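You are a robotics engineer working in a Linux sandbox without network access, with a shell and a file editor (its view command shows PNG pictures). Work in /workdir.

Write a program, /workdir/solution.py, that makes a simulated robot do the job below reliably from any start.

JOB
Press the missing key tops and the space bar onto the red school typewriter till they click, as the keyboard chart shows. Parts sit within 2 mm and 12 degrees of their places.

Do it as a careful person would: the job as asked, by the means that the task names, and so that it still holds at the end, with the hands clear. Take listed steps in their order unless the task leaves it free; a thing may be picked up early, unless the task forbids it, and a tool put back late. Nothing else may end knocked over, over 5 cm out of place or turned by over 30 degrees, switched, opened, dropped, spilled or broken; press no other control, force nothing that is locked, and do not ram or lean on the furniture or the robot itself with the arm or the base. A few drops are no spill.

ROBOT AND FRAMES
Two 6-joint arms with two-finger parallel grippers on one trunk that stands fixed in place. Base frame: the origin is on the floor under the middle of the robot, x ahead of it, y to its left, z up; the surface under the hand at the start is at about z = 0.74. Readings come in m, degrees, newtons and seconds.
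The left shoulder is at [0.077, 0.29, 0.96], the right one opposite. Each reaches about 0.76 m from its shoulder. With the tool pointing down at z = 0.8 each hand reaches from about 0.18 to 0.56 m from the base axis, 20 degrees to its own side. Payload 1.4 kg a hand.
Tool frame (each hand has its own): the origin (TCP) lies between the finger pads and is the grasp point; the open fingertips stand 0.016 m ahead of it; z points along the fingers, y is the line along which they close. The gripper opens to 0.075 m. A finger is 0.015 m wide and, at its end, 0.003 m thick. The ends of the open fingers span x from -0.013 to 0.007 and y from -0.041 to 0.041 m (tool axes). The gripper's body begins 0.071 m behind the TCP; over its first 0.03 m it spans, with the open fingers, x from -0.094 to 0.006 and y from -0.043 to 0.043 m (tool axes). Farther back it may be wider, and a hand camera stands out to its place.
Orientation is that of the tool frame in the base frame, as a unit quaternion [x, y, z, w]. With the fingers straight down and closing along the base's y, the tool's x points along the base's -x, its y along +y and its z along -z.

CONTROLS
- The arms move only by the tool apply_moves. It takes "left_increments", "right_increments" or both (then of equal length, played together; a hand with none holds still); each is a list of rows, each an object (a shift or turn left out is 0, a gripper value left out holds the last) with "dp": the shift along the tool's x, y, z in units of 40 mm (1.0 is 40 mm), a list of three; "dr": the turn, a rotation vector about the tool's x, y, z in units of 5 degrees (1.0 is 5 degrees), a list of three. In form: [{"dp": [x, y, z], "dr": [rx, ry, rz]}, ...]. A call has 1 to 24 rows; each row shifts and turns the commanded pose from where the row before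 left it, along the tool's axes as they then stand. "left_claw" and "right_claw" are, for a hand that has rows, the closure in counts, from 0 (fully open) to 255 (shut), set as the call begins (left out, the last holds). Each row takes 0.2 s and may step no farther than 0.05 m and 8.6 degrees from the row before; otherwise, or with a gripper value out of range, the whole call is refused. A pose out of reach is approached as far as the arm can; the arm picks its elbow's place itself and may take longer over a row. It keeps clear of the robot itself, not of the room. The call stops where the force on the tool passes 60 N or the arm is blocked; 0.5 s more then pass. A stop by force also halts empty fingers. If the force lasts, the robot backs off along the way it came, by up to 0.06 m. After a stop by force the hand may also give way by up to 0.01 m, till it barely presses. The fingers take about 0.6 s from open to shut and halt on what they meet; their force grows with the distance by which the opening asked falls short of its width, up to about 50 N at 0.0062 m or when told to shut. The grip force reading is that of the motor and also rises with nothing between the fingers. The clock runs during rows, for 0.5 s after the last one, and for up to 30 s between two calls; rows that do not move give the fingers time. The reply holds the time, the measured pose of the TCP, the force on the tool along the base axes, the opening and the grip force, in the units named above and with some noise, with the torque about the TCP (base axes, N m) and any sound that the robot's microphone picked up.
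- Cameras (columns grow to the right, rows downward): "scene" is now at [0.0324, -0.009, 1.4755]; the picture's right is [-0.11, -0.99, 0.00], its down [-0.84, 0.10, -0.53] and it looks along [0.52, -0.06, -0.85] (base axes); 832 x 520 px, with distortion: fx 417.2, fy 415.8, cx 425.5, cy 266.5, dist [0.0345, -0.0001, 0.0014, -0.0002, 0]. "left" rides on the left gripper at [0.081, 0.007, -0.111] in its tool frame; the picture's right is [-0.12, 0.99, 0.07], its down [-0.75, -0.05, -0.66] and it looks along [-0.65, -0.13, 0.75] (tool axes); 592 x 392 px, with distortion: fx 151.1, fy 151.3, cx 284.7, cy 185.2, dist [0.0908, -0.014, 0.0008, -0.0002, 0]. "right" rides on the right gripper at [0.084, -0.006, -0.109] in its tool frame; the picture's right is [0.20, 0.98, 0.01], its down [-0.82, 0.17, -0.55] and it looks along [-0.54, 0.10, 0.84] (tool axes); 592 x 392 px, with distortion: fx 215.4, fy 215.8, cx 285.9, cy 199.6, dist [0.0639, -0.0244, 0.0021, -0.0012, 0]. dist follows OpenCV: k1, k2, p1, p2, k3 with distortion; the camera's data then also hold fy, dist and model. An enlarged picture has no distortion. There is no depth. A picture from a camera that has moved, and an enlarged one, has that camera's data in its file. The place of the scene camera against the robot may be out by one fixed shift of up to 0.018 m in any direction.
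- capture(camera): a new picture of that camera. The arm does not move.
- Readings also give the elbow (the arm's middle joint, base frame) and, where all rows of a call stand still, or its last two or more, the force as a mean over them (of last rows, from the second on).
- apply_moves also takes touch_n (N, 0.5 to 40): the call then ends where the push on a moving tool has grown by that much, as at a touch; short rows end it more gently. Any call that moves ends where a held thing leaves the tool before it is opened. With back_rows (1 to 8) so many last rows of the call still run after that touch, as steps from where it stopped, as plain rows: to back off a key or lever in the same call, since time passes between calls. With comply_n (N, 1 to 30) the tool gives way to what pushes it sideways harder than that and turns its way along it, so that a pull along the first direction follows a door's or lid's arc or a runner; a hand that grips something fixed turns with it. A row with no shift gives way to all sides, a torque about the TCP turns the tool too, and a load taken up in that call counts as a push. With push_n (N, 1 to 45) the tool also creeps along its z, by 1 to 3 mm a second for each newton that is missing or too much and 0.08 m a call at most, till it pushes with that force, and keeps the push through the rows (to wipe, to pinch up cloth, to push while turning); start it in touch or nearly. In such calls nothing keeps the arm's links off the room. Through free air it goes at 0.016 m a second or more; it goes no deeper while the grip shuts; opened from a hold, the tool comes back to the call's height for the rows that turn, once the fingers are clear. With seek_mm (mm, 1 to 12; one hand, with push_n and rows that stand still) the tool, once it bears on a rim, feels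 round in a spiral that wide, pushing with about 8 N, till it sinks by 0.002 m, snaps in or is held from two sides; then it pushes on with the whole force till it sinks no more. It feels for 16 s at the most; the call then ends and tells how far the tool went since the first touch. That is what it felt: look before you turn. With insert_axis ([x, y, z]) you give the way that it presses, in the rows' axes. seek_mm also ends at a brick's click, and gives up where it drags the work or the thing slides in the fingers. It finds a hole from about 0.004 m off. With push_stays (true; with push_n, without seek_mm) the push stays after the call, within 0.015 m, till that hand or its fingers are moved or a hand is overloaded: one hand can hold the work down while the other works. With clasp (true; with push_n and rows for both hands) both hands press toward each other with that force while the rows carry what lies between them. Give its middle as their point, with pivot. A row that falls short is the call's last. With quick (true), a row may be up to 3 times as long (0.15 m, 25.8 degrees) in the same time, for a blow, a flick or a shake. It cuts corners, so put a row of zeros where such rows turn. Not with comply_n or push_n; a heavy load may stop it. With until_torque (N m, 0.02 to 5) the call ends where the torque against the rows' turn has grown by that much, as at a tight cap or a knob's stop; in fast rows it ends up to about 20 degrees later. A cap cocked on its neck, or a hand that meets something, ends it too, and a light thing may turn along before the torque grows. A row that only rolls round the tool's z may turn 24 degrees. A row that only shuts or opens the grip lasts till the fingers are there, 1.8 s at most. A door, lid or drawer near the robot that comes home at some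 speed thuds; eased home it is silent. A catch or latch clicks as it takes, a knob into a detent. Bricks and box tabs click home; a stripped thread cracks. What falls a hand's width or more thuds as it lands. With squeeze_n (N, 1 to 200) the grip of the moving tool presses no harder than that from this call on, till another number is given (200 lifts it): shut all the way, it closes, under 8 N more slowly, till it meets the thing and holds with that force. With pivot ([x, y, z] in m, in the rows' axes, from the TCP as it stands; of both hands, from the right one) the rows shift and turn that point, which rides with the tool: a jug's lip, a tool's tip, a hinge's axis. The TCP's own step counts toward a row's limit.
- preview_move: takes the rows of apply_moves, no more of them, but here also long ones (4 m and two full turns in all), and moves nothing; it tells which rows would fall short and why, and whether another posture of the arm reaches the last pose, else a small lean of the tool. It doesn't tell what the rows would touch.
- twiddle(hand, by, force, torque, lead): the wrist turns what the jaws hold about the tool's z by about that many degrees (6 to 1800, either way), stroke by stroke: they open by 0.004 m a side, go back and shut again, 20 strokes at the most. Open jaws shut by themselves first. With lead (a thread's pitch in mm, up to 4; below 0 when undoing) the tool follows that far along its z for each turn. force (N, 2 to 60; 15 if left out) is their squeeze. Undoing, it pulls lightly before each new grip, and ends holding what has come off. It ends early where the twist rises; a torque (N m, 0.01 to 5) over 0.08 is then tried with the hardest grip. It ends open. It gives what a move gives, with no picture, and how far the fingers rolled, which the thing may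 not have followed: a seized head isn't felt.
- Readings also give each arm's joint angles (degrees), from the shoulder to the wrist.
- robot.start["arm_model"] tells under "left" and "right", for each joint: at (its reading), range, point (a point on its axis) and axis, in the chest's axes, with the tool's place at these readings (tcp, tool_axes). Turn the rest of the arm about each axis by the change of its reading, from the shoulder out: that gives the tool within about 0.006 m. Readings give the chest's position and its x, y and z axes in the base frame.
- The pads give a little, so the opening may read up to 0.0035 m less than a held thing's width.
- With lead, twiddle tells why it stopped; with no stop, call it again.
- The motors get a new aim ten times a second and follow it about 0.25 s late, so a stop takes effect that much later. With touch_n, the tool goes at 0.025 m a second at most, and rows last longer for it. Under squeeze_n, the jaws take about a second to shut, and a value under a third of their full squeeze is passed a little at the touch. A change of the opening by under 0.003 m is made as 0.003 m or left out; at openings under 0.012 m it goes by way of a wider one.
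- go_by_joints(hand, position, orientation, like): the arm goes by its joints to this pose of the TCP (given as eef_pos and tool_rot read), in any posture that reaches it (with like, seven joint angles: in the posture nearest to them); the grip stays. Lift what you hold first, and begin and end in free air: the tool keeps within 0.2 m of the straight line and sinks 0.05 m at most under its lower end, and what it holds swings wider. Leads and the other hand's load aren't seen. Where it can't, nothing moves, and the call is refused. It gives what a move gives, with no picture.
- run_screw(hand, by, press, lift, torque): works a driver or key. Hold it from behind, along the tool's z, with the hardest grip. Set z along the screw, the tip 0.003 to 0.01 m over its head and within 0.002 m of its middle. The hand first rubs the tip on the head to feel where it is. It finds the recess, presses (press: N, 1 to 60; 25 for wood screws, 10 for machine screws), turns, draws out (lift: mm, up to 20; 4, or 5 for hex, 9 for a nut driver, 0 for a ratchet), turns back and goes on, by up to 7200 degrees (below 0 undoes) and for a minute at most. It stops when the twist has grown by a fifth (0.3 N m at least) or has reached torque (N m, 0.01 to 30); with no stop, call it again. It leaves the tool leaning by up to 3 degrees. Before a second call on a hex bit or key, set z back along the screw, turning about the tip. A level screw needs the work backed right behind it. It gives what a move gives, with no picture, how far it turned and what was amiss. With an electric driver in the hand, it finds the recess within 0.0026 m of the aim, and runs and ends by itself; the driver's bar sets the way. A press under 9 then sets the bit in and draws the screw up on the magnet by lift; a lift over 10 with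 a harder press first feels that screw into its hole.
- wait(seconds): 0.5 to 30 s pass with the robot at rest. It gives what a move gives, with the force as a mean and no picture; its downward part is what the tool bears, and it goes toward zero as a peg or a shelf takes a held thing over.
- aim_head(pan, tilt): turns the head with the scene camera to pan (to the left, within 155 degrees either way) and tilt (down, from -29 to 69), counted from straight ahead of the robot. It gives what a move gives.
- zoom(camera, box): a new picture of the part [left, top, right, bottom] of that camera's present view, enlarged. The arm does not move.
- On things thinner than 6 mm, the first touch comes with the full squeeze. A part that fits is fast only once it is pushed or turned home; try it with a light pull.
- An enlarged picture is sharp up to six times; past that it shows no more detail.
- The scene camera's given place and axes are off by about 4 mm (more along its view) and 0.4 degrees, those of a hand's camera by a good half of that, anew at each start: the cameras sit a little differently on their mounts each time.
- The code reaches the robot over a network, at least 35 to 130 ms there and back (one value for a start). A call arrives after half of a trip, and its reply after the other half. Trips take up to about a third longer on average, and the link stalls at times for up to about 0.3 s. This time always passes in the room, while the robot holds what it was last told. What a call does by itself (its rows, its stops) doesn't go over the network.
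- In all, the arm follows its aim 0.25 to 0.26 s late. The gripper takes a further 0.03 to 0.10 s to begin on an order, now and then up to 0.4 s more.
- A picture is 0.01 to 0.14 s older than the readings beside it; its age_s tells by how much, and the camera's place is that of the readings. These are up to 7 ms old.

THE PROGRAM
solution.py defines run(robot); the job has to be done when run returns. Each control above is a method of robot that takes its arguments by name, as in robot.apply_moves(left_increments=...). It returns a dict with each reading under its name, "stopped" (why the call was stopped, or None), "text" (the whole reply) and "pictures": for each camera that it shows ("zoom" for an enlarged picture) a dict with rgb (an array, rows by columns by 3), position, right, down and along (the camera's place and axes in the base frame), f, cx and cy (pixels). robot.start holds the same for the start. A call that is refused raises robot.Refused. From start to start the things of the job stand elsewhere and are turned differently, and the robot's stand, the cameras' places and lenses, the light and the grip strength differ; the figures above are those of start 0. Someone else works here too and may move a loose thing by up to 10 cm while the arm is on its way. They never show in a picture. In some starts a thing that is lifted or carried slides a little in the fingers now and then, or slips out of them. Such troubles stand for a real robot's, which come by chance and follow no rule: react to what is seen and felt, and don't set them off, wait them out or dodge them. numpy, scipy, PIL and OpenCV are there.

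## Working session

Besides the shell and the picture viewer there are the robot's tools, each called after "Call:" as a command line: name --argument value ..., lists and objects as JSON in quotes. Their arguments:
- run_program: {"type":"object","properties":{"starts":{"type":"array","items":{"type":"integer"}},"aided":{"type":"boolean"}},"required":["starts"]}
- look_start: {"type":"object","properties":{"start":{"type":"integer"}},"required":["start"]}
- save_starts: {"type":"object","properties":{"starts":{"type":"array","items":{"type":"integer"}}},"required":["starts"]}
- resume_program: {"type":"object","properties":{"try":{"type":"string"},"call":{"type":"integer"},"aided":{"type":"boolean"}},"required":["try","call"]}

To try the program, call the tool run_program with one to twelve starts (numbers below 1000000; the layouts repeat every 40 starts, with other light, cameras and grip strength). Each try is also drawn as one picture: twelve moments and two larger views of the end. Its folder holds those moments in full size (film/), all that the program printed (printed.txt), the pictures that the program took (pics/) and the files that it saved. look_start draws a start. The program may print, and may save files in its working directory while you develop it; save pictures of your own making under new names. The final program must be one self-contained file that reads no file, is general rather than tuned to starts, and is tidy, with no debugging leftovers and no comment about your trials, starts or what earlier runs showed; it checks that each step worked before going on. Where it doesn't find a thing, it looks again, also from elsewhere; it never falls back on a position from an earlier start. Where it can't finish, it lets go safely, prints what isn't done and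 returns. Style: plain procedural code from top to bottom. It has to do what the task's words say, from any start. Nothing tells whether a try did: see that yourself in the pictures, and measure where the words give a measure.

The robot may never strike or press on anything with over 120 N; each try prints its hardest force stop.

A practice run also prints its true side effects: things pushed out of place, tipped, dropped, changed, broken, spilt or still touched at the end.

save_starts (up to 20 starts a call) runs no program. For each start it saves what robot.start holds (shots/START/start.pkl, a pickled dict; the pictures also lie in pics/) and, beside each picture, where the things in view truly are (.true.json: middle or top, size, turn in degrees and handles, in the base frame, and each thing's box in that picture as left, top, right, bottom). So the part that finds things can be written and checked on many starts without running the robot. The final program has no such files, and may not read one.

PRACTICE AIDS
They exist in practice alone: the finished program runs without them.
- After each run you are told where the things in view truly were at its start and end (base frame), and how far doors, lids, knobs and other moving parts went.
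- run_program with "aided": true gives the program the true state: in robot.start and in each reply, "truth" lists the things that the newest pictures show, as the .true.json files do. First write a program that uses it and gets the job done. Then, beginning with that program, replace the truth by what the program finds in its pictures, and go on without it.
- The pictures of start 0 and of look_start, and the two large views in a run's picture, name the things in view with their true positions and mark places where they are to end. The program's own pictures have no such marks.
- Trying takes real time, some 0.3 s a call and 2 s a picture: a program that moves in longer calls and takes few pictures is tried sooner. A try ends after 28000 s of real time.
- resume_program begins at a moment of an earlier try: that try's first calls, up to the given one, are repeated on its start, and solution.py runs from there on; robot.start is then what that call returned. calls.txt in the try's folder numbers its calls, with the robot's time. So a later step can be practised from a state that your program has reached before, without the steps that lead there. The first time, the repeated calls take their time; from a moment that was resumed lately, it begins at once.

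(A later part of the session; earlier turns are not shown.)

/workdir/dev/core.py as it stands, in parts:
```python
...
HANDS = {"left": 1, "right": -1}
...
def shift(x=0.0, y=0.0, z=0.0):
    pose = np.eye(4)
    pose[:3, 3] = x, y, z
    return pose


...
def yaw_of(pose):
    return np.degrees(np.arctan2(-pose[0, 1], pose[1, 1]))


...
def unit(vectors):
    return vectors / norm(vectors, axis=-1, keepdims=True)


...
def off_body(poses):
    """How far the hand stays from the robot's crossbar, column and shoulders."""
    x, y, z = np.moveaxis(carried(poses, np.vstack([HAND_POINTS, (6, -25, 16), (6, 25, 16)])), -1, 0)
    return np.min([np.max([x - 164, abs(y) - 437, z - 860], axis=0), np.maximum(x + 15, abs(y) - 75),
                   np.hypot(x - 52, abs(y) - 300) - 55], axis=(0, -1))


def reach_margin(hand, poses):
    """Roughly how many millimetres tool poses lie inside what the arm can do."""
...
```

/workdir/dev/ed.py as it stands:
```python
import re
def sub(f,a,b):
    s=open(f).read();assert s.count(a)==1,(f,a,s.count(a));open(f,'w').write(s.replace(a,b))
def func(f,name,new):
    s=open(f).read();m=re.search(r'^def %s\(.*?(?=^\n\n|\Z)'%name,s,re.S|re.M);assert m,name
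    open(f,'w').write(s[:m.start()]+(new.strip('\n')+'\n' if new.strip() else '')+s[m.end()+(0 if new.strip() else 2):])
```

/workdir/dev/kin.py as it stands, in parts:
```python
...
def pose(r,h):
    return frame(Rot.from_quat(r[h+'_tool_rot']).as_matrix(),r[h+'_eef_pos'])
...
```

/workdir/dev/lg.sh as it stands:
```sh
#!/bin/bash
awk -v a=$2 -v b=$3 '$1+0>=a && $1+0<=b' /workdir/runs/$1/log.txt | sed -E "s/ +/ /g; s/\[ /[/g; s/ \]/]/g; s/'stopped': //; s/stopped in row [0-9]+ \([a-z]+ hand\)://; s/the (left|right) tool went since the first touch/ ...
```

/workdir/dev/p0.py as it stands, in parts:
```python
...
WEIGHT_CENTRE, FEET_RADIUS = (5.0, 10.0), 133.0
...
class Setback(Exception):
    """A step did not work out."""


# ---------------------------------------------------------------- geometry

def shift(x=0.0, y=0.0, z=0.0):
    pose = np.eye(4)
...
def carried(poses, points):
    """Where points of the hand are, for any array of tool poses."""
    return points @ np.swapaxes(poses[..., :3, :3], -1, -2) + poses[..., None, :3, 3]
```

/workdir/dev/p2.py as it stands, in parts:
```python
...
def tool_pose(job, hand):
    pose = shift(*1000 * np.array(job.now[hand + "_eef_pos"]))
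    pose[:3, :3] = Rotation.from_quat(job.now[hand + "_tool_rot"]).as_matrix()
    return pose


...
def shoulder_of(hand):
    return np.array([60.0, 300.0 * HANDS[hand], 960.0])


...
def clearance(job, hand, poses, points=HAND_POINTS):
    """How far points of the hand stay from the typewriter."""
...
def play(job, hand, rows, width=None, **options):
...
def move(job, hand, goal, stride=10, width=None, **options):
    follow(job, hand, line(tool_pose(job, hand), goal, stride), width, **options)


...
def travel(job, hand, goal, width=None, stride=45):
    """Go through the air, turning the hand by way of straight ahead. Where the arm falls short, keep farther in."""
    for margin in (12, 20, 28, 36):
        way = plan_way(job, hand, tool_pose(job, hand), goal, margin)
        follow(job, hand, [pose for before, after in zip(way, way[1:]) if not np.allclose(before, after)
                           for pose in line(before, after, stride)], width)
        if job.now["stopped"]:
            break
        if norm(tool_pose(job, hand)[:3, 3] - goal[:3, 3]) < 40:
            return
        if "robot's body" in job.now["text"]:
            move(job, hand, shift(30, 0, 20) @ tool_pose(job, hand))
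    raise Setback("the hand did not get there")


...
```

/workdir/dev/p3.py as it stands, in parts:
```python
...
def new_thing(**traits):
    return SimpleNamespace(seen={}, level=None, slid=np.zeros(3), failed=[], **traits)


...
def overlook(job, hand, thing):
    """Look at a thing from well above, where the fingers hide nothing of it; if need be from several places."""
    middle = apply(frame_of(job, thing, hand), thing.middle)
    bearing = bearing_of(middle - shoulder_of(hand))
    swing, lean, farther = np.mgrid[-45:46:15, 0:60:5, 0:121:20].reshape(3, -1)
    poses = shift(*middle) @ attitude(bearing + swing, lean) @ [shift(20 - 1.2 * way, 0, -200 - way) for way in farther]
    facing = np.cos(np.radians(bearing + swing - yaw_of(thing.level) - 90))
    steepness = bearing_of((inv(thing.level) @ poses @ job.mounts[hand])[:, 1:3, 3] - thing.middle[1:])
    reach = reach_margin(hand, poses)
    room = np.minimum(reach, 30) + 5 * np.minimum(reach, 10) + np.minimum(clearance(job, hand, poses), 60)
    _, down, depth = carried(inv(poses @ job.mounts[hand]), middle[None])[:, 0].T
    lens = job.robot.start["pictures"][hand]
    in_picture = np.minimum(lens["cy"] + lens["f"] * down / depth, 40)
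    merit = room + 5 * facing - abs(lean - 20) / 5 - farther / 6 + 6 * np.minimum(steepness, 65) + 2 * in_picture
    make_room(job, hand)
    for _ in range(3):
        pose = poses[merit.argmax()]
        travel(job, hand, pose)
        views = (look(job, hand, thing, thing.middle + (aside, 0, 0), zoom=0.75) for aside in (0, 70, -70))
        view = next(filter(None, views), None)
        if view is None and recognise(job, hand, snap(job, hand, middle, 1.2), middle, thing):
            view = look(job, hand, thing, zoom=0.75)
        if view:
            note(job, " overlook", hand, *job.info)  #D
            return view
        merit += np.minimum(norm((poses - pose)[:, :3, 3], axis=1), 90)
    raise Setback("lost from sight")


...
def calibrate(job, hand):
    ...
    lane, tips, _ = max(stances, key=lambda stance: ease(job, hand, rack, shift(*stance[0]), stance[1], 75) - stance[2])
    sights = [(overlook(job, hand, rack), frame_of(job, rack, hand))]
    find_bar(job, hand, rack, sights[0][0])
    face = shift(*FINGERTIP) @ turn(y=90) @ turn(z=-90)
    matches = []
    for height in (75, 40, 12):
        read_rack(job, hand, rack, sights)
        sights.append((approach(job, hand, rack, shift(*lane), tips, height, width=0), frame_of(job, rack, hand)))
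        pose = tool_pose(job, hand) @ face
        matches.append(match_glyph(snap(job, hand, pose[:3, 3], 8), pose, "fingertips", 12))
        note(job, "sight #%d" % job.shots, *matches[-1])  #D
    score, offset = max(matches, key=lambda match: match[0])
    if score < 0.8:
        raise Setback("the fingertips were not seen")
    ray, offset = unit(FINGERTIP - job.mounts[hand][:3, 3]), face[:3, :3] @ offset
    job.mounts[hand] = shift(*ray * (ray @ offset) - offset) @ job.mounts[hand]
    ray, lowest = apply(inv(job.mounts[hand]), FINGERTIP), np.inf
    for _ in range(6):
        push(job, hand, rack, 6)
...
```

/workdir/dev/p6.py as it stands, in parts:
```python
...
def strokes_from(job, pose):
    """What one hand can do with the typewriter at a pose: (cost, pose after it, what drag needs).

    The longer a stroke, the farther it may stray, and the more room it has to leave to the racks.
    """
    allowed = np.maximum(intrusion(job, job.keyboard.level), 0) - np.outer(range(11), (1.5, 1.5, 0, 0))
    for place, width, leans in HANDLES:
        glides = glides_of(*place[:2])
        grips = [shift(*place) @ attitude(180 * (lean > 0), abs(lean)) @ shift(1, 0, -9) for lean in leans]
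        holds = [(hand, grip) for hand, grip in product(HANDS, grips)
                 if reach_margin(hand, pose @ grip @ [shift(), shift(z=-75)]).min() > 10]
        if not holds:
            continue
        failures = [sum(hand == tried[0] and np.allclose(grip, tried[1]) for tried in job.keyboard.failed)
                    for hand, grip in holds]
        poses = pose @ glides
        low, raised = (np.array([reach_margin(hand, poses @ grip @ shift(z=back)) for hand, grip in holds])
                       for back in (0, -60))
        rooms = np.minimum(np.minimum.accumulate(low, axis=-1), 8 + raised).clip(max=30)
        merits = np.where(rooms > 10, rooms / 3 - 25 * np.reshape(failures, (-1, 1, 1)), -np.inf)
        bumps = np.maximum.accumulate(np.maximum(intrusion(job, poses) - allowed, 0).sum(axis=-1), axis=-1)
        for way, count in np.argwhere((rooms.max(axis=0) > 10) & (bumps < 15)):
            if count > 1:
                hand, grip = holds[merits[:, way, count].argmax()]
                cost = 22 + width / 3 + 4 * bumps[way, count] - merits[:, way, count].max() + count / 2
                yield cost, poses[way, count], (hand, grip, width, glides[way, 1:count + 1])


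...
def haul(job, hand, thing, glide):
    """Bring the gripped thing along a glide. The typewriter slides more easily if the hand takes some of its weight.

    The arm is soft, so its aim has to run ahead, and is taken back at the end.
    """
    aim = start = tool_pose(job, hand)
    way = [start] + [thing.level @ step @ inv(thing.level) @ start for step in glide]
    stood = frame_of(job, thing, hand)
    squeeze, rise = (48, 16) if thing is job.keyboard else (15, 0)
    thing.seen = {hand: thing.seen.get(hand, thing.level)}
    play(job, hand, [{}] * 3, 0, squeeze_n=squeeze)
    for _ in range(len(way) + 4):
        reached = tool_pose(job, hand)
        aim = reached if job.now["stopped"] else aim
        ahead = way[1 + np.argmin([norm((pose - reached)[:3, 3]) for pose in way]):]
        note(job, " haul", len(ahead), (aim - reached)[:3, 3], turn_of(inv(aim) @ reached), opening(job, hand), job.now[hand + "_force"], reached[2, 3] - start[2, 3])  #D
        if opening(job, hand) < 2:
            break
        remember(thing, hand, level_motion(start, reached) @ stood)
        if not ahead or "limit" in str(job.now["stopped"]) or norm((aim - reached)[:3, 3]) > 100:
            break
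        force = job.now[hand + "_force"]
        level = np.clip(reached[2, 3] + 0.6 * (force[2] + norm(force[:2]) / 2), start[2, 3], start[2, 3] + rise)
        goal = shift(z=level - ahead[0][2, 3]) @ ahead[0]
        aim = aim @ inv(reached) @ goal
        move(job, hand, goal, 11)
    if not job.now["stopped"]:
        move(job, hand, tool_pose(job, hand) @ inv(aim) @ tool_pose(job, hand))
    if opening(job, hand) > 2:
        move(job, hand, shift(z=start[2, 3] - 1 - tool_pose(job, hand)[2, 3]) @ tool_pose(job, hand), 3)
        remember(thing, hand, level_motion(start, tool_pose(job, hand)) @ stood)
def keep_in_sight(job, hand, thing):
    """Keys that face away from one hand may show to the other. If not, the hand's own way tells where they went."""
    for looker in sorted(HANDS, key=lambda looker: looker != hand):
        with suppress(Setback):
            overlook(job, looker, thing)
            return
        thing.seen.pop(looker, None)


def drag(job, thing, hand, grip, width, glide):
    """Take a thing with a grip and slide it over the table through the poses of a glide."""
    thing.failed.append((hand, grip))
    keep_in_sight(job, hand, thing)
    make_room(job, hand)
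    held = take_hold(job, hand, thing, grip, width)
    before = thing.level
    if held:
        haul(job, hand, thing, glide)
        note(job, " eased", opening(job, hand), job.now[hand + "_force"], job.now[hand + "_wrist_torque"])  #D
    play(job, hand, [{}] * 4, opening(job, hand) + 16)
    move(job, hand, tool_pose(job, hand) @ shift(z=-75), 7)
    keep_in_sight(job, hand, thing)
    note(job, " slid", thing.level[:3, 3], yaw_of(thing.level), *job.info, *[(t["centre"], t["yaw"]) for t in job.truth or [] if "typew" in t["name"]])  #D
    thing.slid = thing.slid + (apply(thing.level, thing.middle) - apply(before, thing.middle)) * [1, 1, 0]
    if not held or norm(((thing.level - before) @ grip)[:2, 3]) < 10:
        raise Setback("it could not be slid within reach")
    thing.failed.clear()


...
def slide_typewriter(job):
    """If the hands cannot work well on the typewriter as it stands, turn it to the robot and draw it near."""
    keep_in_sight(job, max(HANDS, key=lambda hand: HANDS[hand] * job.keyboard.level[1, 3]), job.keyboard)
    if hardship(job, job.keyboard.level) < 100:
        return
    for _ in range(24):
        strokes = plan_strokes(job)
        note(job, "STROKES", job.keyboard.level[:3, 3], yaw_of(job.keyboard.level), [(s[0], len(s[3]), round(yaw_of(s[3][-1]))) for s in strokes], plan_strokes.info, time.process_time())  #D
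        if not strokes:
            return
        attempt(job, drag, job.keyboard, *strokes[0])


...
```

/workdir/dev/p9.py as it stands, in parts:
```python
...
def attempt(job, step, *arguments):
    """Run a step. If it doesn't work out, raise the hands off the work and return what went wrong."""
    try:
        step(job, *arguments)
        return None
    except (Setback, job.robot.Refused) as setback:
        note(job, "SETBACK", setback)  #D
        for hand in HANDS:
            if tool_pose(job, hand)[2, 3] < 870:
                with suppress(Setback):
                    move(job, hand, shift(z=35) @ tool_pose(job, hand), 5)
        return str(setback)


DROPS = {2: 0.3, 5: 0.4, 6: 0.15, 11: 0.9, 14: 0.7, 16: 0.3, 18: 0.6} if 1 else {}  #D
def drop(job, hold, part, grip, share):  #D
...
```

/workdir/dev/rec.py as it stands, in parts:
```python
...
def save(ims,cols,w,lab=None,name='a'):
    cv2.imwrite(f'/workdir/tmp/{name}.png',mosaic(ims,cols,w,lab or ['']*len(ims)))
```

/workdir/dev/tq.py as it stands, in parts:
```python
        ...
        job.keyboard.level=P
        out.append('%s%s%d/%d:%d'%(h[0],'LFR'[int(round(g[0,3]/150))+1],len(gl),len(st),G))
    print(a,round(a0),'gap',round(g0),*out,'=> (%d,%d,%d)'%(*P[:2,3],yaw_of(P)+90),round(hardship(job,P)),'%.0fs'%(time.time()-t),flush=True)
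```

```bash
cd /workdir; for t in "350 372" "591 613" "686 707" "1068 1090" "1176 1200"; do dev/lg.sh 048_start219 $t 130 | grep -E "haul|hold|!"; echo; done; python3 - <<'E'
from PIL import Image
ims=[Image.open('/workdir/runs/048_start219/film/'+n).convert('RGB') for n in ['00_0s.png','04_315s.png','06_817s.png','08_1256s.png']]
w,h=ims[0].size;print(w,h)
o=Image.new('RGB',(1400,int(1400*h/w)))
for i,m in enumerate(ims): o.paste(m.resize((700,int(700*h/w))),((i%2)*700,(i//2)*int(700*h/w)))
o.save('/workdir/tmp/a.png')
E
```

```text
 354.0 hold #162 9.6 [0.7, -0.2, 2.7]
 355.2 haul 8 [0. 0.5 0.1] [-0.03 0.27 0.12] 9.6 [-3.7, 1.5, 1.5] -0.1
 356.1 haul 8 [-4.51 -10.86 0.63] [-1.41 0.27 0.82] 9.9 [6.6, 5.1, -1.2] 1.5
 357.1 haul 8 [-8.39 -20.05 2.15] [-3.54 0.04 1.94] 10.2 [8.3, 6.6, -3.9] 2.1
 357.8 haul 7 [-11.83 -27.87 3.58] [-5.6 -0.08 2.88] 10.2 [10.6, 8.5, -3.8] 2.2
 359.0 haul 7 [-20.41 -48.79 7.2] [-10.42 -0.4 4.21] 10.8 [8.4, 18.7, -14.2] 3.4
 360.1 haul 7 [-28.79 -66.68 8.19] [-14.78 -0.68 5.48] 10.8 [17.3, 20.8, -11.5] 4.3
 361.3 haul 7 [-34.37 -80.45 13.87] [-18.7 -0.64 6.11] 10.8 [18.4, 23.0, -12.7] 4.8
 362.2 haul 7 [-37.51 -91. 19.28] [-21.73 -0.37 6.75] 10.8 [20.2, 25.6, -12.5] 5.5

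 594.6 hold #220 9.6 [0.6, 0.5, 1.0]
 595.8 haul 8 [0.2 0.9 -0.1] [0. -0.09 0.11] 9.6 [-1.4, 0.7, -1.4] 0.1
 596.8 haul 8 [-5.13 -12.46 0.02] [-1.9 0.74 1.14] 10.2 [-0.4, 9.7, 0.2] -0.1
 597.7 haul 8 [-9.55 -23.24 2.72] [-4.22 1.49 2.48] 10.2 [3.0, 12.0, -2.2] 0.8
 598.7 haul 8 [-13.91 -32.46 5.63] [-6.81 1.89 3.74] 10.5 [2.9, 14.2, -4.9] 1.3
 599.4 haul 7 [-17.96 -40.51 7.94] [-9.19 2.16 5.] 10.5 [10.7, 12.0, -4.8] 1.8
 600.6 haul 7 [-28.05 -60.97 13.34] [-13.75 2.71 6.26] 11.1 [10.6, 22.3, -12.8] 3.6
 601.7 haul 7 [-37.62 -78.06 18.66] [-18.17 3.36 7.59] 11.4 [12.5, 28.1, -12.2] 4.0
 602.7 haul 7 [-43.37 -87.42 25.7] [-22.4 3.84 7.83] 11.4 [14.4, 24.4, -10.5] 5.3

 689.6 hold #245 9.6 [-1.0, 1.3, 0.7]
 690.8 haul 7 [0. -0.2 0.] [-0.03 -0.1 0.01] 9.6 [2.1, -1.8, 0.7] 0.0
 691.8 haul 7 [-4.41 -13.02 1.25] [-1.98 0.85 1.17] 10.2 [-2.6, 10.7, -1.4] 0.0
 692.8 haul 7 [-8.09 -24. 3.68] [-4.5 1.49 2.74] 10.2 [6.0, 9.2, 0.2] 0.6
 693.8 haul 6 [-11.87 -32.8 6.58] [-6.9 1.95 4.13] 10.2 [7.3, 11.5, -2.6] 2.2
 694.9 haul 6 [-20.75 -55.27 12.53] [-11.96 3.04 5.68] 11.4 [12.9, 19.0, -9.8] 3.0
 696.1 haul 6 [-29.6 -74.13 18.42] [-16.61 4.06 7.07] 11.4 [12.9, 24.3, -8.3] 3.7
 697.0 haul 6 [-37.93 -88.87 26.37] [-20.95 4.52 8.37] 11.4 [19.8, 24.9, -12.1] 5.4

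1072.1 hold #336 9.9 [-1.1, -0.5, -0.5]
1073.3 haul 10 [0.1 -0.1 0.] [0.05 -0.49 0.29] 9.6 [2.9, -1.8, -0.1] 0.0
1074.5 haul 10 [-10.22 -10.17 0.32] [-1.9 -0.93 1.22] 10.2 [8.2, 6.2, -0.5] 0.7
1075.4 haul 10 [-19.35 -17.76 2.08] [-4.38 -1.19 2.26] 10.5 [10.9, 7.8, -9.7] 2.3
1076.4 haul 10 [-28.18 -24.15 1.02] [-6.92 -1.76 3.5] 10.5 [19.1, 5.9, -5.0] 2.6
1077.5 haul 9 [-33.87 -29.59 3.74] [-9.28 -1.93 4.42] 10.5 [25.0, 5.4, -11.5] 4.3
1078.7 haul 9 [-44.86 -46.55 10.04] [-12.76 -1.41 5.62] 11.4 [17.9, 17.9, -15.4] 3.7
1079.6 haul 9 [-48.25 -56.97 11.95] [-15.95 -0.25 6.96] 11.4 [26.1, 14.5, -12.4] 4.9
1080.6 haul 8 [-47.61 -63.8 17.72] [-17.85 1.53 7.52] 11.1 [18.0, 19.7, -10.5] 3.5
1081.7 haul 8 [-52.93 -74.5 25.33] [-20.32 2.53 8.15] 11.4 [21.8, 20.5, -9.6] 5.7
1082.7 haul 7 [-49.15 -76.88 32.65] [-20.88 4.17 7.8] 10.8 [19.5, 18.4, -15.3] 6.3
1083.6 haul 6 [-50.88 -81.73 38.1] [-21.62 4.87 7.6] 10.8 [25.0, 18.5, -14.0] 7.7

1179.3 hold #361 9.9 [-2.9, -0.6, -0.4]
1180.5 haul 10 [0. -0.1 0.] [0.07 -0.05 -0.14] 9.6 [-2.7, -0.7, 1.9] 0.0
1181.5 haul 10 [-17.21 -5.13 2.95] [-4.02 -1.15 0.3] 10.5 [8.1, -1.8, -11.7] -1.0
1182.4 haul 10 [-25.42 -13.14 4.23] [-5.65 -1.16 2.87] 10.5 [10.0, -0.2, -12.4] -0.2
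1183.4 haul 9 [-31.53 -21.36 4.7] [-7.87 -0.83 5.28] 10.5 [19.7, 7.1, -12.3] 0.8
1184.5 haul 9 [-42.89 -35.19 9.2] [-11.07 0.71 9.37] 11.1 [14.0, 6.6, -18.6] 0.1
1185.5 haul 9 [-50.62 -48.7 12.64] [-14. 1.83 13.57] 10.8 [23.2, 14.3, -20.8] 1.1
1186.6 haul 9 [-57.22 -59.88 16.51] [-16.3 2.99 16.84] 10.8 [14.8, 12.4, -18.3] 1.4
1187.6 haul 8 [-62.37 -68.56 20.82] [-18.37 3.62 20.05] 10.8 [23.9, 17.8, -16.2] 1.1
1188.8 ! {' the arm was blocked; '}
1188.8 haul 8 [0. 0. 0.] [0. -0. -0.] 10.5 [-2.8, -1.4, -5.6] -1.1
1190.1 haul 8 [-14.79 -13.72 0.4] [-3.85 1.18 2.85] 10.8 [9.8, 5.7, -7.3] -0.4
1191.0 haul 8 [-29.04 -26.92 1.6] [-8.03 1.8 6.22] 11.1 [18.9, 10.2, -13.8] 0.5
1192.0 haul 8 [-41.92 -38.93 4.28] [-11.32 2.26 9.38] 10.8 [21.4, 12.4, -14.2] 0.8
1192.9 haul 8 [-52.68 -49.93 7.76] [-13.99 2.57 12.61] 10.8 [21.3, 16.3, -17.3] 1.1
1193.9 haul 7 [-59.89 -58.81 12.05] [-15.9 2.76 15.43] 10.8 [17.0, 12.9, -18.7] 0.9
1195.2 ! {' the arm was blocked; '}
1195.2 haul 7 [0. 0. 0.] [0. 0. 0.] 10.8 [-1.7, -0.7, -7.6] -0.5

640 400
```

View /workdir/tmp/a.png

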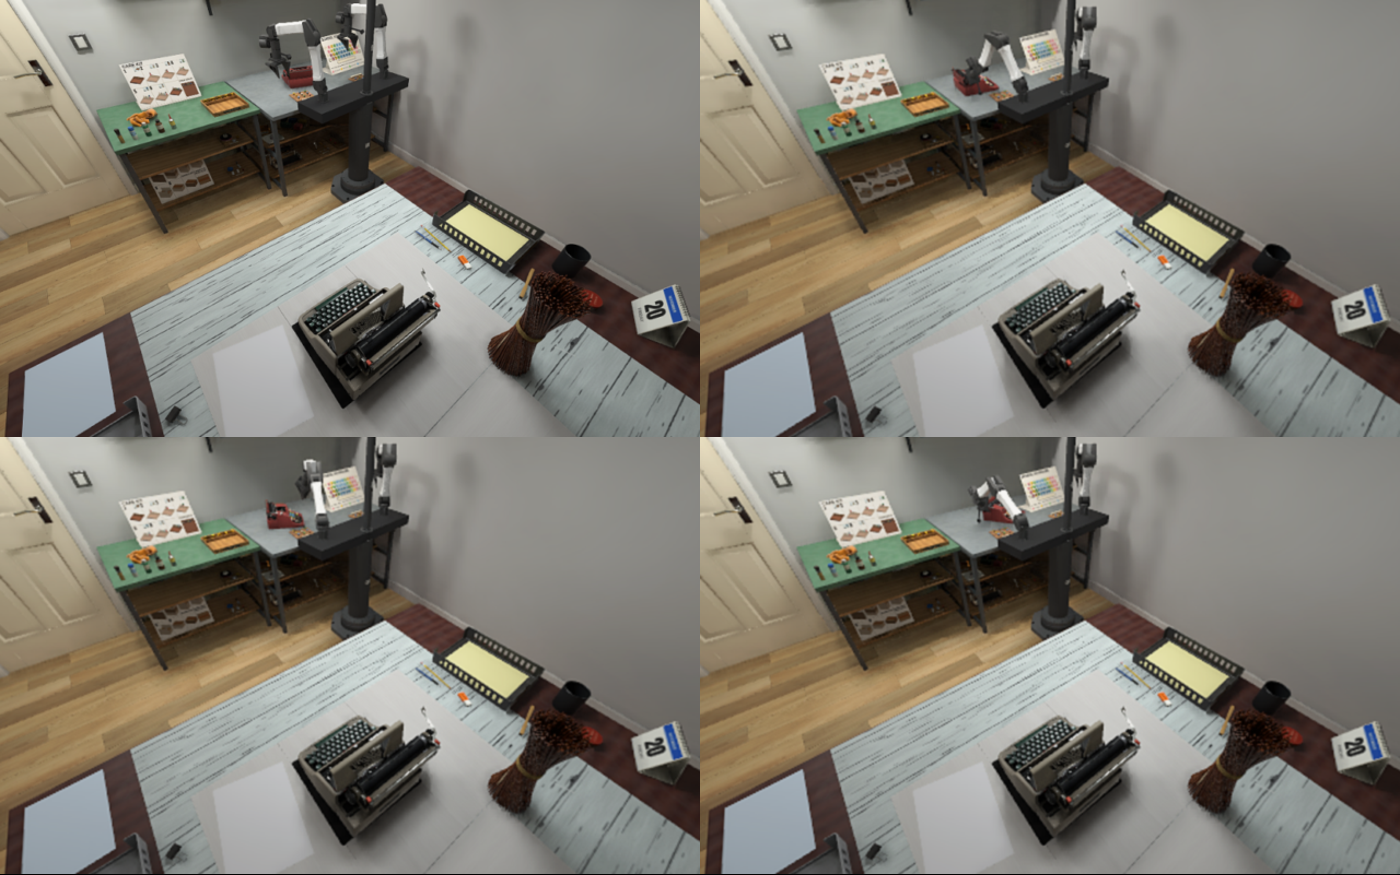

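```bash
cd /workdir; dev/lg.sh 048_start217 366 412 170 | head -42; grep -n "" runs/048_start217/calls.txt | awk -F'[ :]+' 'NR>1' | sed -n 1,3p | cut -c1-200; python3 - <<'E'
import pickle,numpy as np,sys
sys.path.insert(0,'/workdir/dev')
from core import *
f=open('/workdir/runs/048_start217/dump.pkl','rb');last=[]
try:
    while 1:
        d=pickle.load(f)
        if 'tool' in d and d['hand']=='left': last.append(d)
except EOFError: pass
for d in last[-3:]:
    t=d['tool'];print(d['n'],t[:3,3],yaw_of(t),t[:3,2],reach_margin('left',t),off_body(t))
E
```

```text
 368.5 hold #177 7.5 [-0.2, -0.2, -0.3]
 369.6 haul 8 [0. 0. 0.] [0. -0. -0.] 7.5 [0.5, 0.7, -0.1] 0.0
 370.6 haul 8 [-5.4 17.01 1.] [2.83 1.08 -3.29] 7.7 [-5.2, -11.2, 21.3] -1.0
 371.6 haul 8 [-11.44 32.96 4.37] [6.01 1.74 -7.34] 7.7 [-8.9, -18.7, 36.2] -2.0
 372.5 haul 8 [-17.92 48.04 8.76] [8.83 1.99 -11.] 7.7 [-10.0, -22.0, 39.9] -1.6
 373.4 haul 8 [-25.31 61.97 15.02] [11.78 2.53 -14.2] 7.7 [-11.6, -24.8, 45.9] -2.2
 374.4 haul 8 [-31.58 73.86 21.77] [14.53 2.5 -17.08] 7.7 [-8.7, -28.2, 46.7] -1.6
 375.8 ! {' the arm was blocked; '}
 375.8 haul 8 [0. 0. 0.] [-0. 0. -0.] 7.7 [-7.2, -4.9, 12.1] -1.3
 377.0 haul 8 [-10.5 19.61 1.] [3.99 0.18 -4.37] 7.7 [-6.3, -16.6, 28.3] -1.0
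 378.1 haul 8 [-20.54 37.77 4.46] [7.74 -0.04 -9.] 7.7 [-10.8, -19.3, 39.3] -1.2
 379.2 haul 8 [-31.49 55.43 11.47] [11.67 0.07 -13.3] 7.7 [-8.7, -26.1, 46.6] -2.8
 380.1 haul 8 [-40.86 69.12 17.9] [14.92 -0.25 -16.8] 7.7 [-6.2, -28.3, 44.3] -0.1
 381.3 ! {' the force on the tool passed its limit at 63 N (the readings are from after the stop); '}
 381.3 haul 8 [0. 0. 0.] [-0. -0. 0.] 7.8 [-5.0, -4.8, 9.5] -1.4
 382.0 eased 7.8 [-4.3, -5.8, 10.3] [0.02, 0.07, -0.06]
 388.3 LOST #178 (0, 0, 34, 34, 21.89) None
 388.3 LOST #179 (0, 0, 34, 34, 22.08) None
 388.3 LOST #180 (0, 0, 34, 34, 21.78) None
 388.3 spot #181 spot_rack 0.46
 390.7 ! {'left hand out of reach, ': "row 5 (row 5: the arm would meet the robot's body; short by 0.021 m and 5.0 degrees)"}
 392.9 ! {'left hand out of reach, ': "row 1 (row 1: the arm would meet the robot's body; short by 0.01 m and 0.0 degrees)"}
 393.8 ! {'left hand out of reach, ': "row 2 (row 2: the arm would meet the robot's body; short by 0.005 m and 0.0 degrees)"}
 394.6 ! {'left hand out of reach, ': "row 1 (row 1: the arm would meet the robot's body; short by 0.021 m and 0.0 degrees)"}
 395.4 ! {'left hand out of reach, ': "row 1 (row 1: the arm would meet the robot's body; short by 0.009 m and 0.0 degrees)"}
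 396.2 ! {'left hand out of reach, ': "row 1 (row 1: the arm would meet the robot's body; short by 0.02 m and 0.0 degrees)"}
 396.9 ! {'left hand out of reach, ': "row 1 (row 1: the arm would meet the robot's body; short by 0.008 m and 0.0 degrees)"}
 397.8 ! {'left hand out of reach, ': "row 1 (row 1: the arm would meet the robot's body; short by 0.02 m and 0.0 degrees)"}
 398.5 ! {'left hand out of reach, ': "row 1 (row 1: the arm would meet the robot's body; short by 0.009 m and 0.0 degrees)"}
 399.3 ! {'left hand out of reach, ': "row 1 (row 1: the arm would meet the robot's body; short by 0.02 m and 0.0 degrees)"}
 400.0 ! {'left hand out of reach, ': "row 1 (row 1: the arm would meet the robot's body; short by 0.009 m and 0.0 degrees)"}
 400.8 ! {'left hand out of reach, ': "row 1 (row 1: the arm would meet the robot's body; short by 0.019 m and 0.0 degrees)"}
 401.6 ! {'left hand out of reach, ': "row 1 (row 1: the arm would meet the robot's body; short by 0.009 m and 0.0 degrees)"}
 402.4 ! {'left hand out of reach, ': "row 1 (row 1: the arm would meet the robot's body; short by 0.02 m and 0.0 degrees)"}
 403.1 ! {'left hand out of reach, ': "row 1 (row 1: the arm would meet the robot's body; short by 0.009 m and 0.0 degrees)"}
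 403.1 slid [43.1 500.39 766.36] -54.27 #180 (0, 0, 34, 34, 21.78) None ([0.283, 0.483, 0.808], 11.0)
 403.1 RACK [-14.61 173.29 0.] left [-47.63 41.69] 0 59.87
 404.0 ! {'left hand out of reach, ': "row 1 (row 1: the arm would meet the robot's body; short by 0.02 m and 0.0 degrees)"}
 404.8 ! {'left hand out of reach, ': "row 1 (row 1: the arm would meet the robot's body; short by 0.009 m and 0.0 degrees)"}
 405.6 ! {'left hand out of reach, ': "row 1 (row 1: the arm would meet the robot's body; short by 0.02 m and 0.0 degrees)"}
 406.3 ! {'left hand out of reach, ': "row 1 (row 1: the arm would meet the robot's body; short by 0.009 m and 0.0 degrees)"}
 407.1 ! {'left hand out of reach, ': "row 1 (row 1: the arm would meet the robot's body; short by 0.021 m and 0.0 degrees)"}
2:2 2.8 s apply_moves
3:3 2.8 s zoom
4:4 3.0 s zoom
179 [-17.7 426.6 939.6] 52.011555366594145 [ 0.22  0.28 -0.94] 35.32433847207267 17.955987710532142
180 [-17.7 426.6 939.6] 52.011555366594145 [ 0.22  0.28 -0.94] 35.32433847207267 17.955987710532142
181 [-17.7 426.6 939.6] 52.011555366594145 [ 0.22  0.28 -0.94] 35.32433847207267 17.955987710532142
```

```bash
cd /workdir/dev; cat tp.py | head -40; python3 - <<'EOF'
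from ed import *
sub('p9.py','18: 0.6} if 1 else {}','18: 0.6} if 0 else {}')
sub('p2.py','''            move(job, hand, shift(30, 0, 20) @ tool_pose(job, hand))
''','''            pose = tool_pose(job, hand)
            move(job, hand, shift(*30 * unit((pose[:3, 3] - shoulder_of(hand))[:2]), 20) @ pose)
''')
sub('p3.py','''    room = np.minimum(reach, 30) + 5 * np.minimum(reach, 10) + np.minimum(clearance(job, hand, poses), 60)
''','''    room = np.minimum(reach, 30) + 5 * np.minimum(reach, 10) + np.minimum(clearance(job, hand, poses), 60)
    room += 2 * np.minimum(off_body(poses), 45)
''')
sub('p3.py','''        travel(job, hand, pose)
        views =''','''        with suppress(Setback):
            travel(job, hand, pose)
        views =''')
sub('p6.py','''    squeeze, rise = (48, 16) if thing is job.keyboard else (15, 0)
''','''    squeeze, rises = (48, (0, 16)) if thing is job.keyboard else (15, (4, 9))
''')
sub('p6.py','''    aim = start = tool_pose(job, hand)
''','''    start = tool_pose(job, hand)
''')
sub('p6.py','''    play(job, hand, [{}] * 3, 0, squeeze_n=squeeze)
''','''    play(job, hand, [{}] * 3, 0, squeeze_n=squeeze)
    aim = shift(z=rises[0]) @ start
    move(job, hand, aim, 3)
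''')
sub('p6.py','''start[2, 3], start[2, 3] + rise)''','''*start[2, 3] + np.array(rises))''')
sub('p6.py','''Bring the gripped thing along a glide. The typewriter slides more easily if the hand takes some of its weight.''','''Bring the gripped thing along a glide. It slides more easily if the hand takes some of its weight.''')
sub('p6.py','''    for looker in sorted(HANDS, key=lambda looker: looker != hand):
''','''    for looker in [hand] + [other for other in HANDS if other != hand and thing is job.keyboard]:
''')
sub('p6.py','for _ in range(24):','for _ in range(40):')
EOF
python3 build.py
```

```text
import sys,time
from reach import layout
from core import *
def mkjob(s):
    sc,W,R=layout(s) if s!=17 else (0.97,shift(.369,.444,.74)@turn(z=34)@shift(-.005),dict(left=shift(.039,.497,.76)@turn(z=-52),right=shift(.455,.08,.76)@turn(z=-37)))
    parts=[SimpleNamespace(name=name, size=PART_SIZES.get(name, KEY_SIZE), seat=shift(x + pitch * i, y, z),on=None, place=None, clicked=False,failed=[]) for names, x, pitch, y, z in MISSING_ROWS for i, name in enumerate(names)]
    [setattr(p,"rank",i) for i,p in enumerate(parts)];job=SimpleNamespace(parts=parts,size=sc,keyboard=new_keyboard(),racks=[],working=None);W[:3,3]*=1000;job.keyboard.level=W
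    for h,names in (('right','B X SHIFT C J F M A H'),('left','S N K L SHIFT G V D Z')):
        r=new_rack();r.level=R[h].copy();r.level[:3,3]*=1000;job.racks.append(r)
        for n,peg in zip(names.split(),PEGS):
            p=next(p for p in parts if p.name==n and p.on is None);p.on,p.place=r,shift(*peg)
    job.racks[0].back=BOARD_BACKS[1];parts[0].on,parts[0].place=job.racks[0],shift(*BAR_PEGS)
    return job
if __name__=='__main__':
  for s in map(int,sys.argv[1:]):
    job=mkjob(s);t=time.time();P=job.keyboard.level;out=[];a0=hardship(job,P)
    for done in range(10):
        st = plan_strokes(job)
        if not st: break
        h,g,_,gl=st[0];hd=g;I=intrusion(job,P@gl).max(0);P=P@gl[-1];job.keyboard.level=P
        out.append('| %s%d,%d q%d l%d n%d/%d>(%d,%d,%d) i%d'%(h[0],hd[0,3],hd[1,3],round(yaw_of(g)-90),round(np.degrees(np.arcsin(-g[2,0]))),len(gl),len(st),*P[:2,3],yaw_of(P)+90,I.max()))
    pl=plan_pull(job,7)
    if a0>5:print(s,round(a0),*out,'=>',round(hardship(job,P)),' '.join(p.name[:2] for p in job.parts for c in [direct_carry(job,p,(p.on,p.place))] if c.room<12),'pull',None if pl is None else round(norm(pl)),'%.0fs'%(time.time()-t))
```

```bash
cd /workdir/dev; python3 - <<'EOF'
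from ed import *
sub('p0.py','''    """A step did not work out."""
''','''    """A step did not work out."""


class Shortfall(Setback):
    """A hand did not get where it was sent."""
''')
sub('p2.py','raise Setback("the hand did not get there")','raise Shortfall("the hand did not get there")')
sub('p3.py','''        with suppress(Setback):
            travel(job, hand, pose)''','''        with suppress(Shortfall):
            travel(job, hand, pose)''')
sub('p6.py','''        merits = np.where(rooms > 10, rooms / 3 - 25 * np.reshape(failures, (-1, 1, 1)), -np.inf)
''','''        centres = carried(poses, np.array([(*WEIGHT_CENTRE, 0)]))[:, :, 0]
        arms = np.array([(poses @ grip)[..., :3, 3] - shoulder_of(hand) for hand, grip in holds])
        sweeps = abs(np.cross(arms, np.diff(centres, axis=1, prepend=centres[:, :1]))[..., 2])
        strain = min(job.keyboard.stalls, 4) * np.maximum(sweeps / 2000 - 2.5, 0).cumsum(axis=-1)
        merits = np.where(rooms > 10, rooms / 3 - strain - 25 * np.reshape(failures, (-1, 1, 1)), -np.inf)
''')
sub('p6.py','''    The longer a stroke, the farther it may stray, and the more room it has to leave to the racks.
''','''    The longer a stroke, the farther it may stray, and the more room it has to leave to the racks.
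    An outstretched arm is weak sideways, which counts once the typewriter has proved heavy.
''')
sub('p6.py','''    if not held or norm(((thing.level - before) @ grip)[:2, 3]) < 10:
''','''    went, wanted = (norm(((pose - before) @ grip)[:2, 3]) for pose in (thing.level, before @ glide[-1]))
    thing.stalls += held and went < wanted / 2
    if not held or went < 10:
''')
sub('p3.py','slid=np.zeros(3), failed=[], **traits','slid=np.zeros(3), failed=[], stalls=0, **traits')
EOF
python3 build.py; sed -i 's/job=mkjob(s);t=time/job=mkjob(s);job.keyboard.stalls=int(__import__("os").environ.get("ST",0));t=time/' tq.py; sed -i "s/out.append('%s%s%d\/%d:%d'%(h\[0\],'LFR'\[int(round(g\[0,3\]\/150))+1\],len(gl),len(st),G))/out.append('%s%s%d\/%d:%d(%d,%d,%d)'%(h[0],'LFR'[int(round(g[0,3]\/150))+1],len(gl),len(st),G,*P[:2,3],yaw_of(P)+90))/" tq.py; (ST=0 python3 tq.py 19 33 3 14 > /tmp/q0 &  ST=3 python3 tq.py 19 33 3 14 > /tmp/q3; wait); cat /tmp/q0 /tmp/q3
```

```text
19 13820 gap 89 rL9/7:56(735,83,127) lL10/6:39(693,163,86) lL6/5:54(721,199,61) lF10/4:39(626,23,60) lL8/3:55(708,-62,37) rF6/2:85(616,-70,19) lF7/1:46(492,-64,3) => (492,-64,3) 15 83s
33 13231 gap 75 lR8/6:56(517,42,222) lF3/4:34(533,88,231) lR10/3:41(593,31,-88) lF10/2:49(502,7,-46) rF5/1:41(469,-27,-24) => (469,-27,-24) 19 39s
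3 3908 gap 86 lF8/3:64(502,87,-62) rR8/2:55(552,70,-28) lF8/1:53(452,30,0) => (452,30,0) 0 12s
14 158 gap 22 lF4/4:29(488,88,257) rR9/3:33(593,87,-71) rR5/5:37(621,68,-50) lF3/2:52(598,50,-37) rF8/1:25(468,55,-13) => (468,55,-13) 10 55s
19 13820 gap 89 rL5/8:48(636,-82,168) rL6/7:41(582,-70,144) rL5/6:30(593,-28,124) rF7/5:39(567,-112,97) lL5/4:44(605,-91,77) lL10/3:51(668,-49,36) rF10/2:45(495,-82,13) lF3/1:39(475,-58,1) => (475,-58,1) 18 82s
33 13231 gap 75 lR9/5:79(539,9,229) lF7/4:40(451,-47,251) lF7/3:42(385,-33,-78) rR10/2:30(490,14,-44) lF6/1:43(481,-45,-19) => (481,-45,-19) 19 37s
3 3908 gap 86 lF8/3:64(502,87,-62) rR8/2:55(552,70,-28) lF8/1:53(452,30,0) => (452,30,0) 0 12s
14 158 gap 22 lF4/4:29(488,88,257) rR9/3:33(593,87,-71) rR5/5:37(621,68,-50) lF3/2:52(598,50,-37) lF8/1:25(468,55,-13) => (468,55,-13) 10 55s
```

```bash
cd /workdir/dev; (ST=2 python3 tq.py 19 19:1 19:2 33:1 > /tmp/q0 &  ST=2 python3 tq.py 16 27 37 17 8 20 21 23 24 28 29 30 19:3 > /tmp/q3; wait); cat /tmp/q0 /tmp/q3
```

```text
19 13820 gap 89 rL5/8:48(636,-82,168) rL6/7:41(582,-70,144) rL5/6:30(593,-28,124) rF6/5:47(618,-131,110) lL10/4:54(647,-61,68) rF9/3:43(556,-47,31) lL5/2:55(586,-97,13) rF5/1:49(512,-74,-1) => (512,-74,-1) 14 77s
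19:1 13820 gap 89 rL5/8:48(635,-78,166) rL5/7:44(593,-67,146) rL6/6:18(578,-23,122) rF8/5:35(602,-165,106) lL3/5:43(588,-140,93) lL5/3:37(592,-91,68) lL10/3:63(658,-60,26) rF4/2:83(596,-92,24) rF7/1:45(495,-82,3) => (495,-82,3) 19 86s
19:2 13820 gap 89 rL1/8:81(685,-28,164) rL10/7:60(730,78,129) lL5/7:54(731,116,108) lL7/6:49(683,184,83) lL5/7:39(706,209,64) lF10/5:30(621,30,61) lL5/4:47(679,-31,43) rF3/3:93(634,-58,39) rF8/2:47(514,-65,14) lF2/1:34(489,-47,7) => (489,-47,7) 22 138s
33:1 13231 gap 75 lR9/5:79(535,10,227) lF6/4:34(455,-29,246) lF6/3:43(399,-11,-86) rR10/2:54(508,24,-50) rF3/1:58(498,0,-38) lF2/1:42(487,-21,-35) lF3/1:47(482,-50,-22) => (482,-50,-22) 19 46s
16 9903 gap 54 lF9/3:38(606,47,-51) rR6/2:36(645,38,-26) rF7/1:42(557,2,0) => (557,2,0) 18 23s
27 9232 gap 36 lF3/3:43(639,1,-76) rR9/2:39(690,-29,-38) rF8/1:43(584,-51,-9) => (584,-51,-9) 13 21s
37 9217 gap 62 lF7/3:51(581,1,-62) rR7/2:51(609,-47,-33) rF5/1:41(542,-61,-15) => (542,-61,-15) 1 12s
17 2843 gap 51 lF5/1:39(311,445,103) => (311,445,103) 6 2s
8 1375 gap 53 rF5/1:46(569,-62,-15) => (569,-62,-15) 11 5s
20 119 gap 72 rF6/1:70(539,-84,-5) => (539,-84,-5) 16 6s
21 82 gap 54 rF4/2:44(665,-13,0) rF4/1:44(585,-14,0) => (585,-14,0) 18 12s
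23 138 gap 50 rF5/1:43(567,-86,-4) => (567,-86,-4) 25 10s
24 2808 gap 33 lF6/1:37(583,78,12) => (583,78,12) 24 10s
28 91 gap 93 rF4/1:71(566,-54,-1) => (566,-54,-1) 16 5s
29 104 gap 34 rF5/1:34(554,-75,-6) => (554,-75,-6) 16 7s
30 390 gap 85 lF3/1:66(590,105,14) => (590,105,14) 26 12s
19:3 13820 gap 89 rL1/8:81(677,-21,160) rL4/7:48(609,-74,153) rL2/7:51(602,-62,144) rL5/7:26(585,-30,124) rF7/5:42(589,-138,102) lL10/4:49(629,-77,60) rF6/3:53(591,-48,34) lL5/2:74(620,-93,18) rF5/1:60(532,-79,5) rF2/1:54(498,-64,2) => (498,-64,2) 13 88s
```

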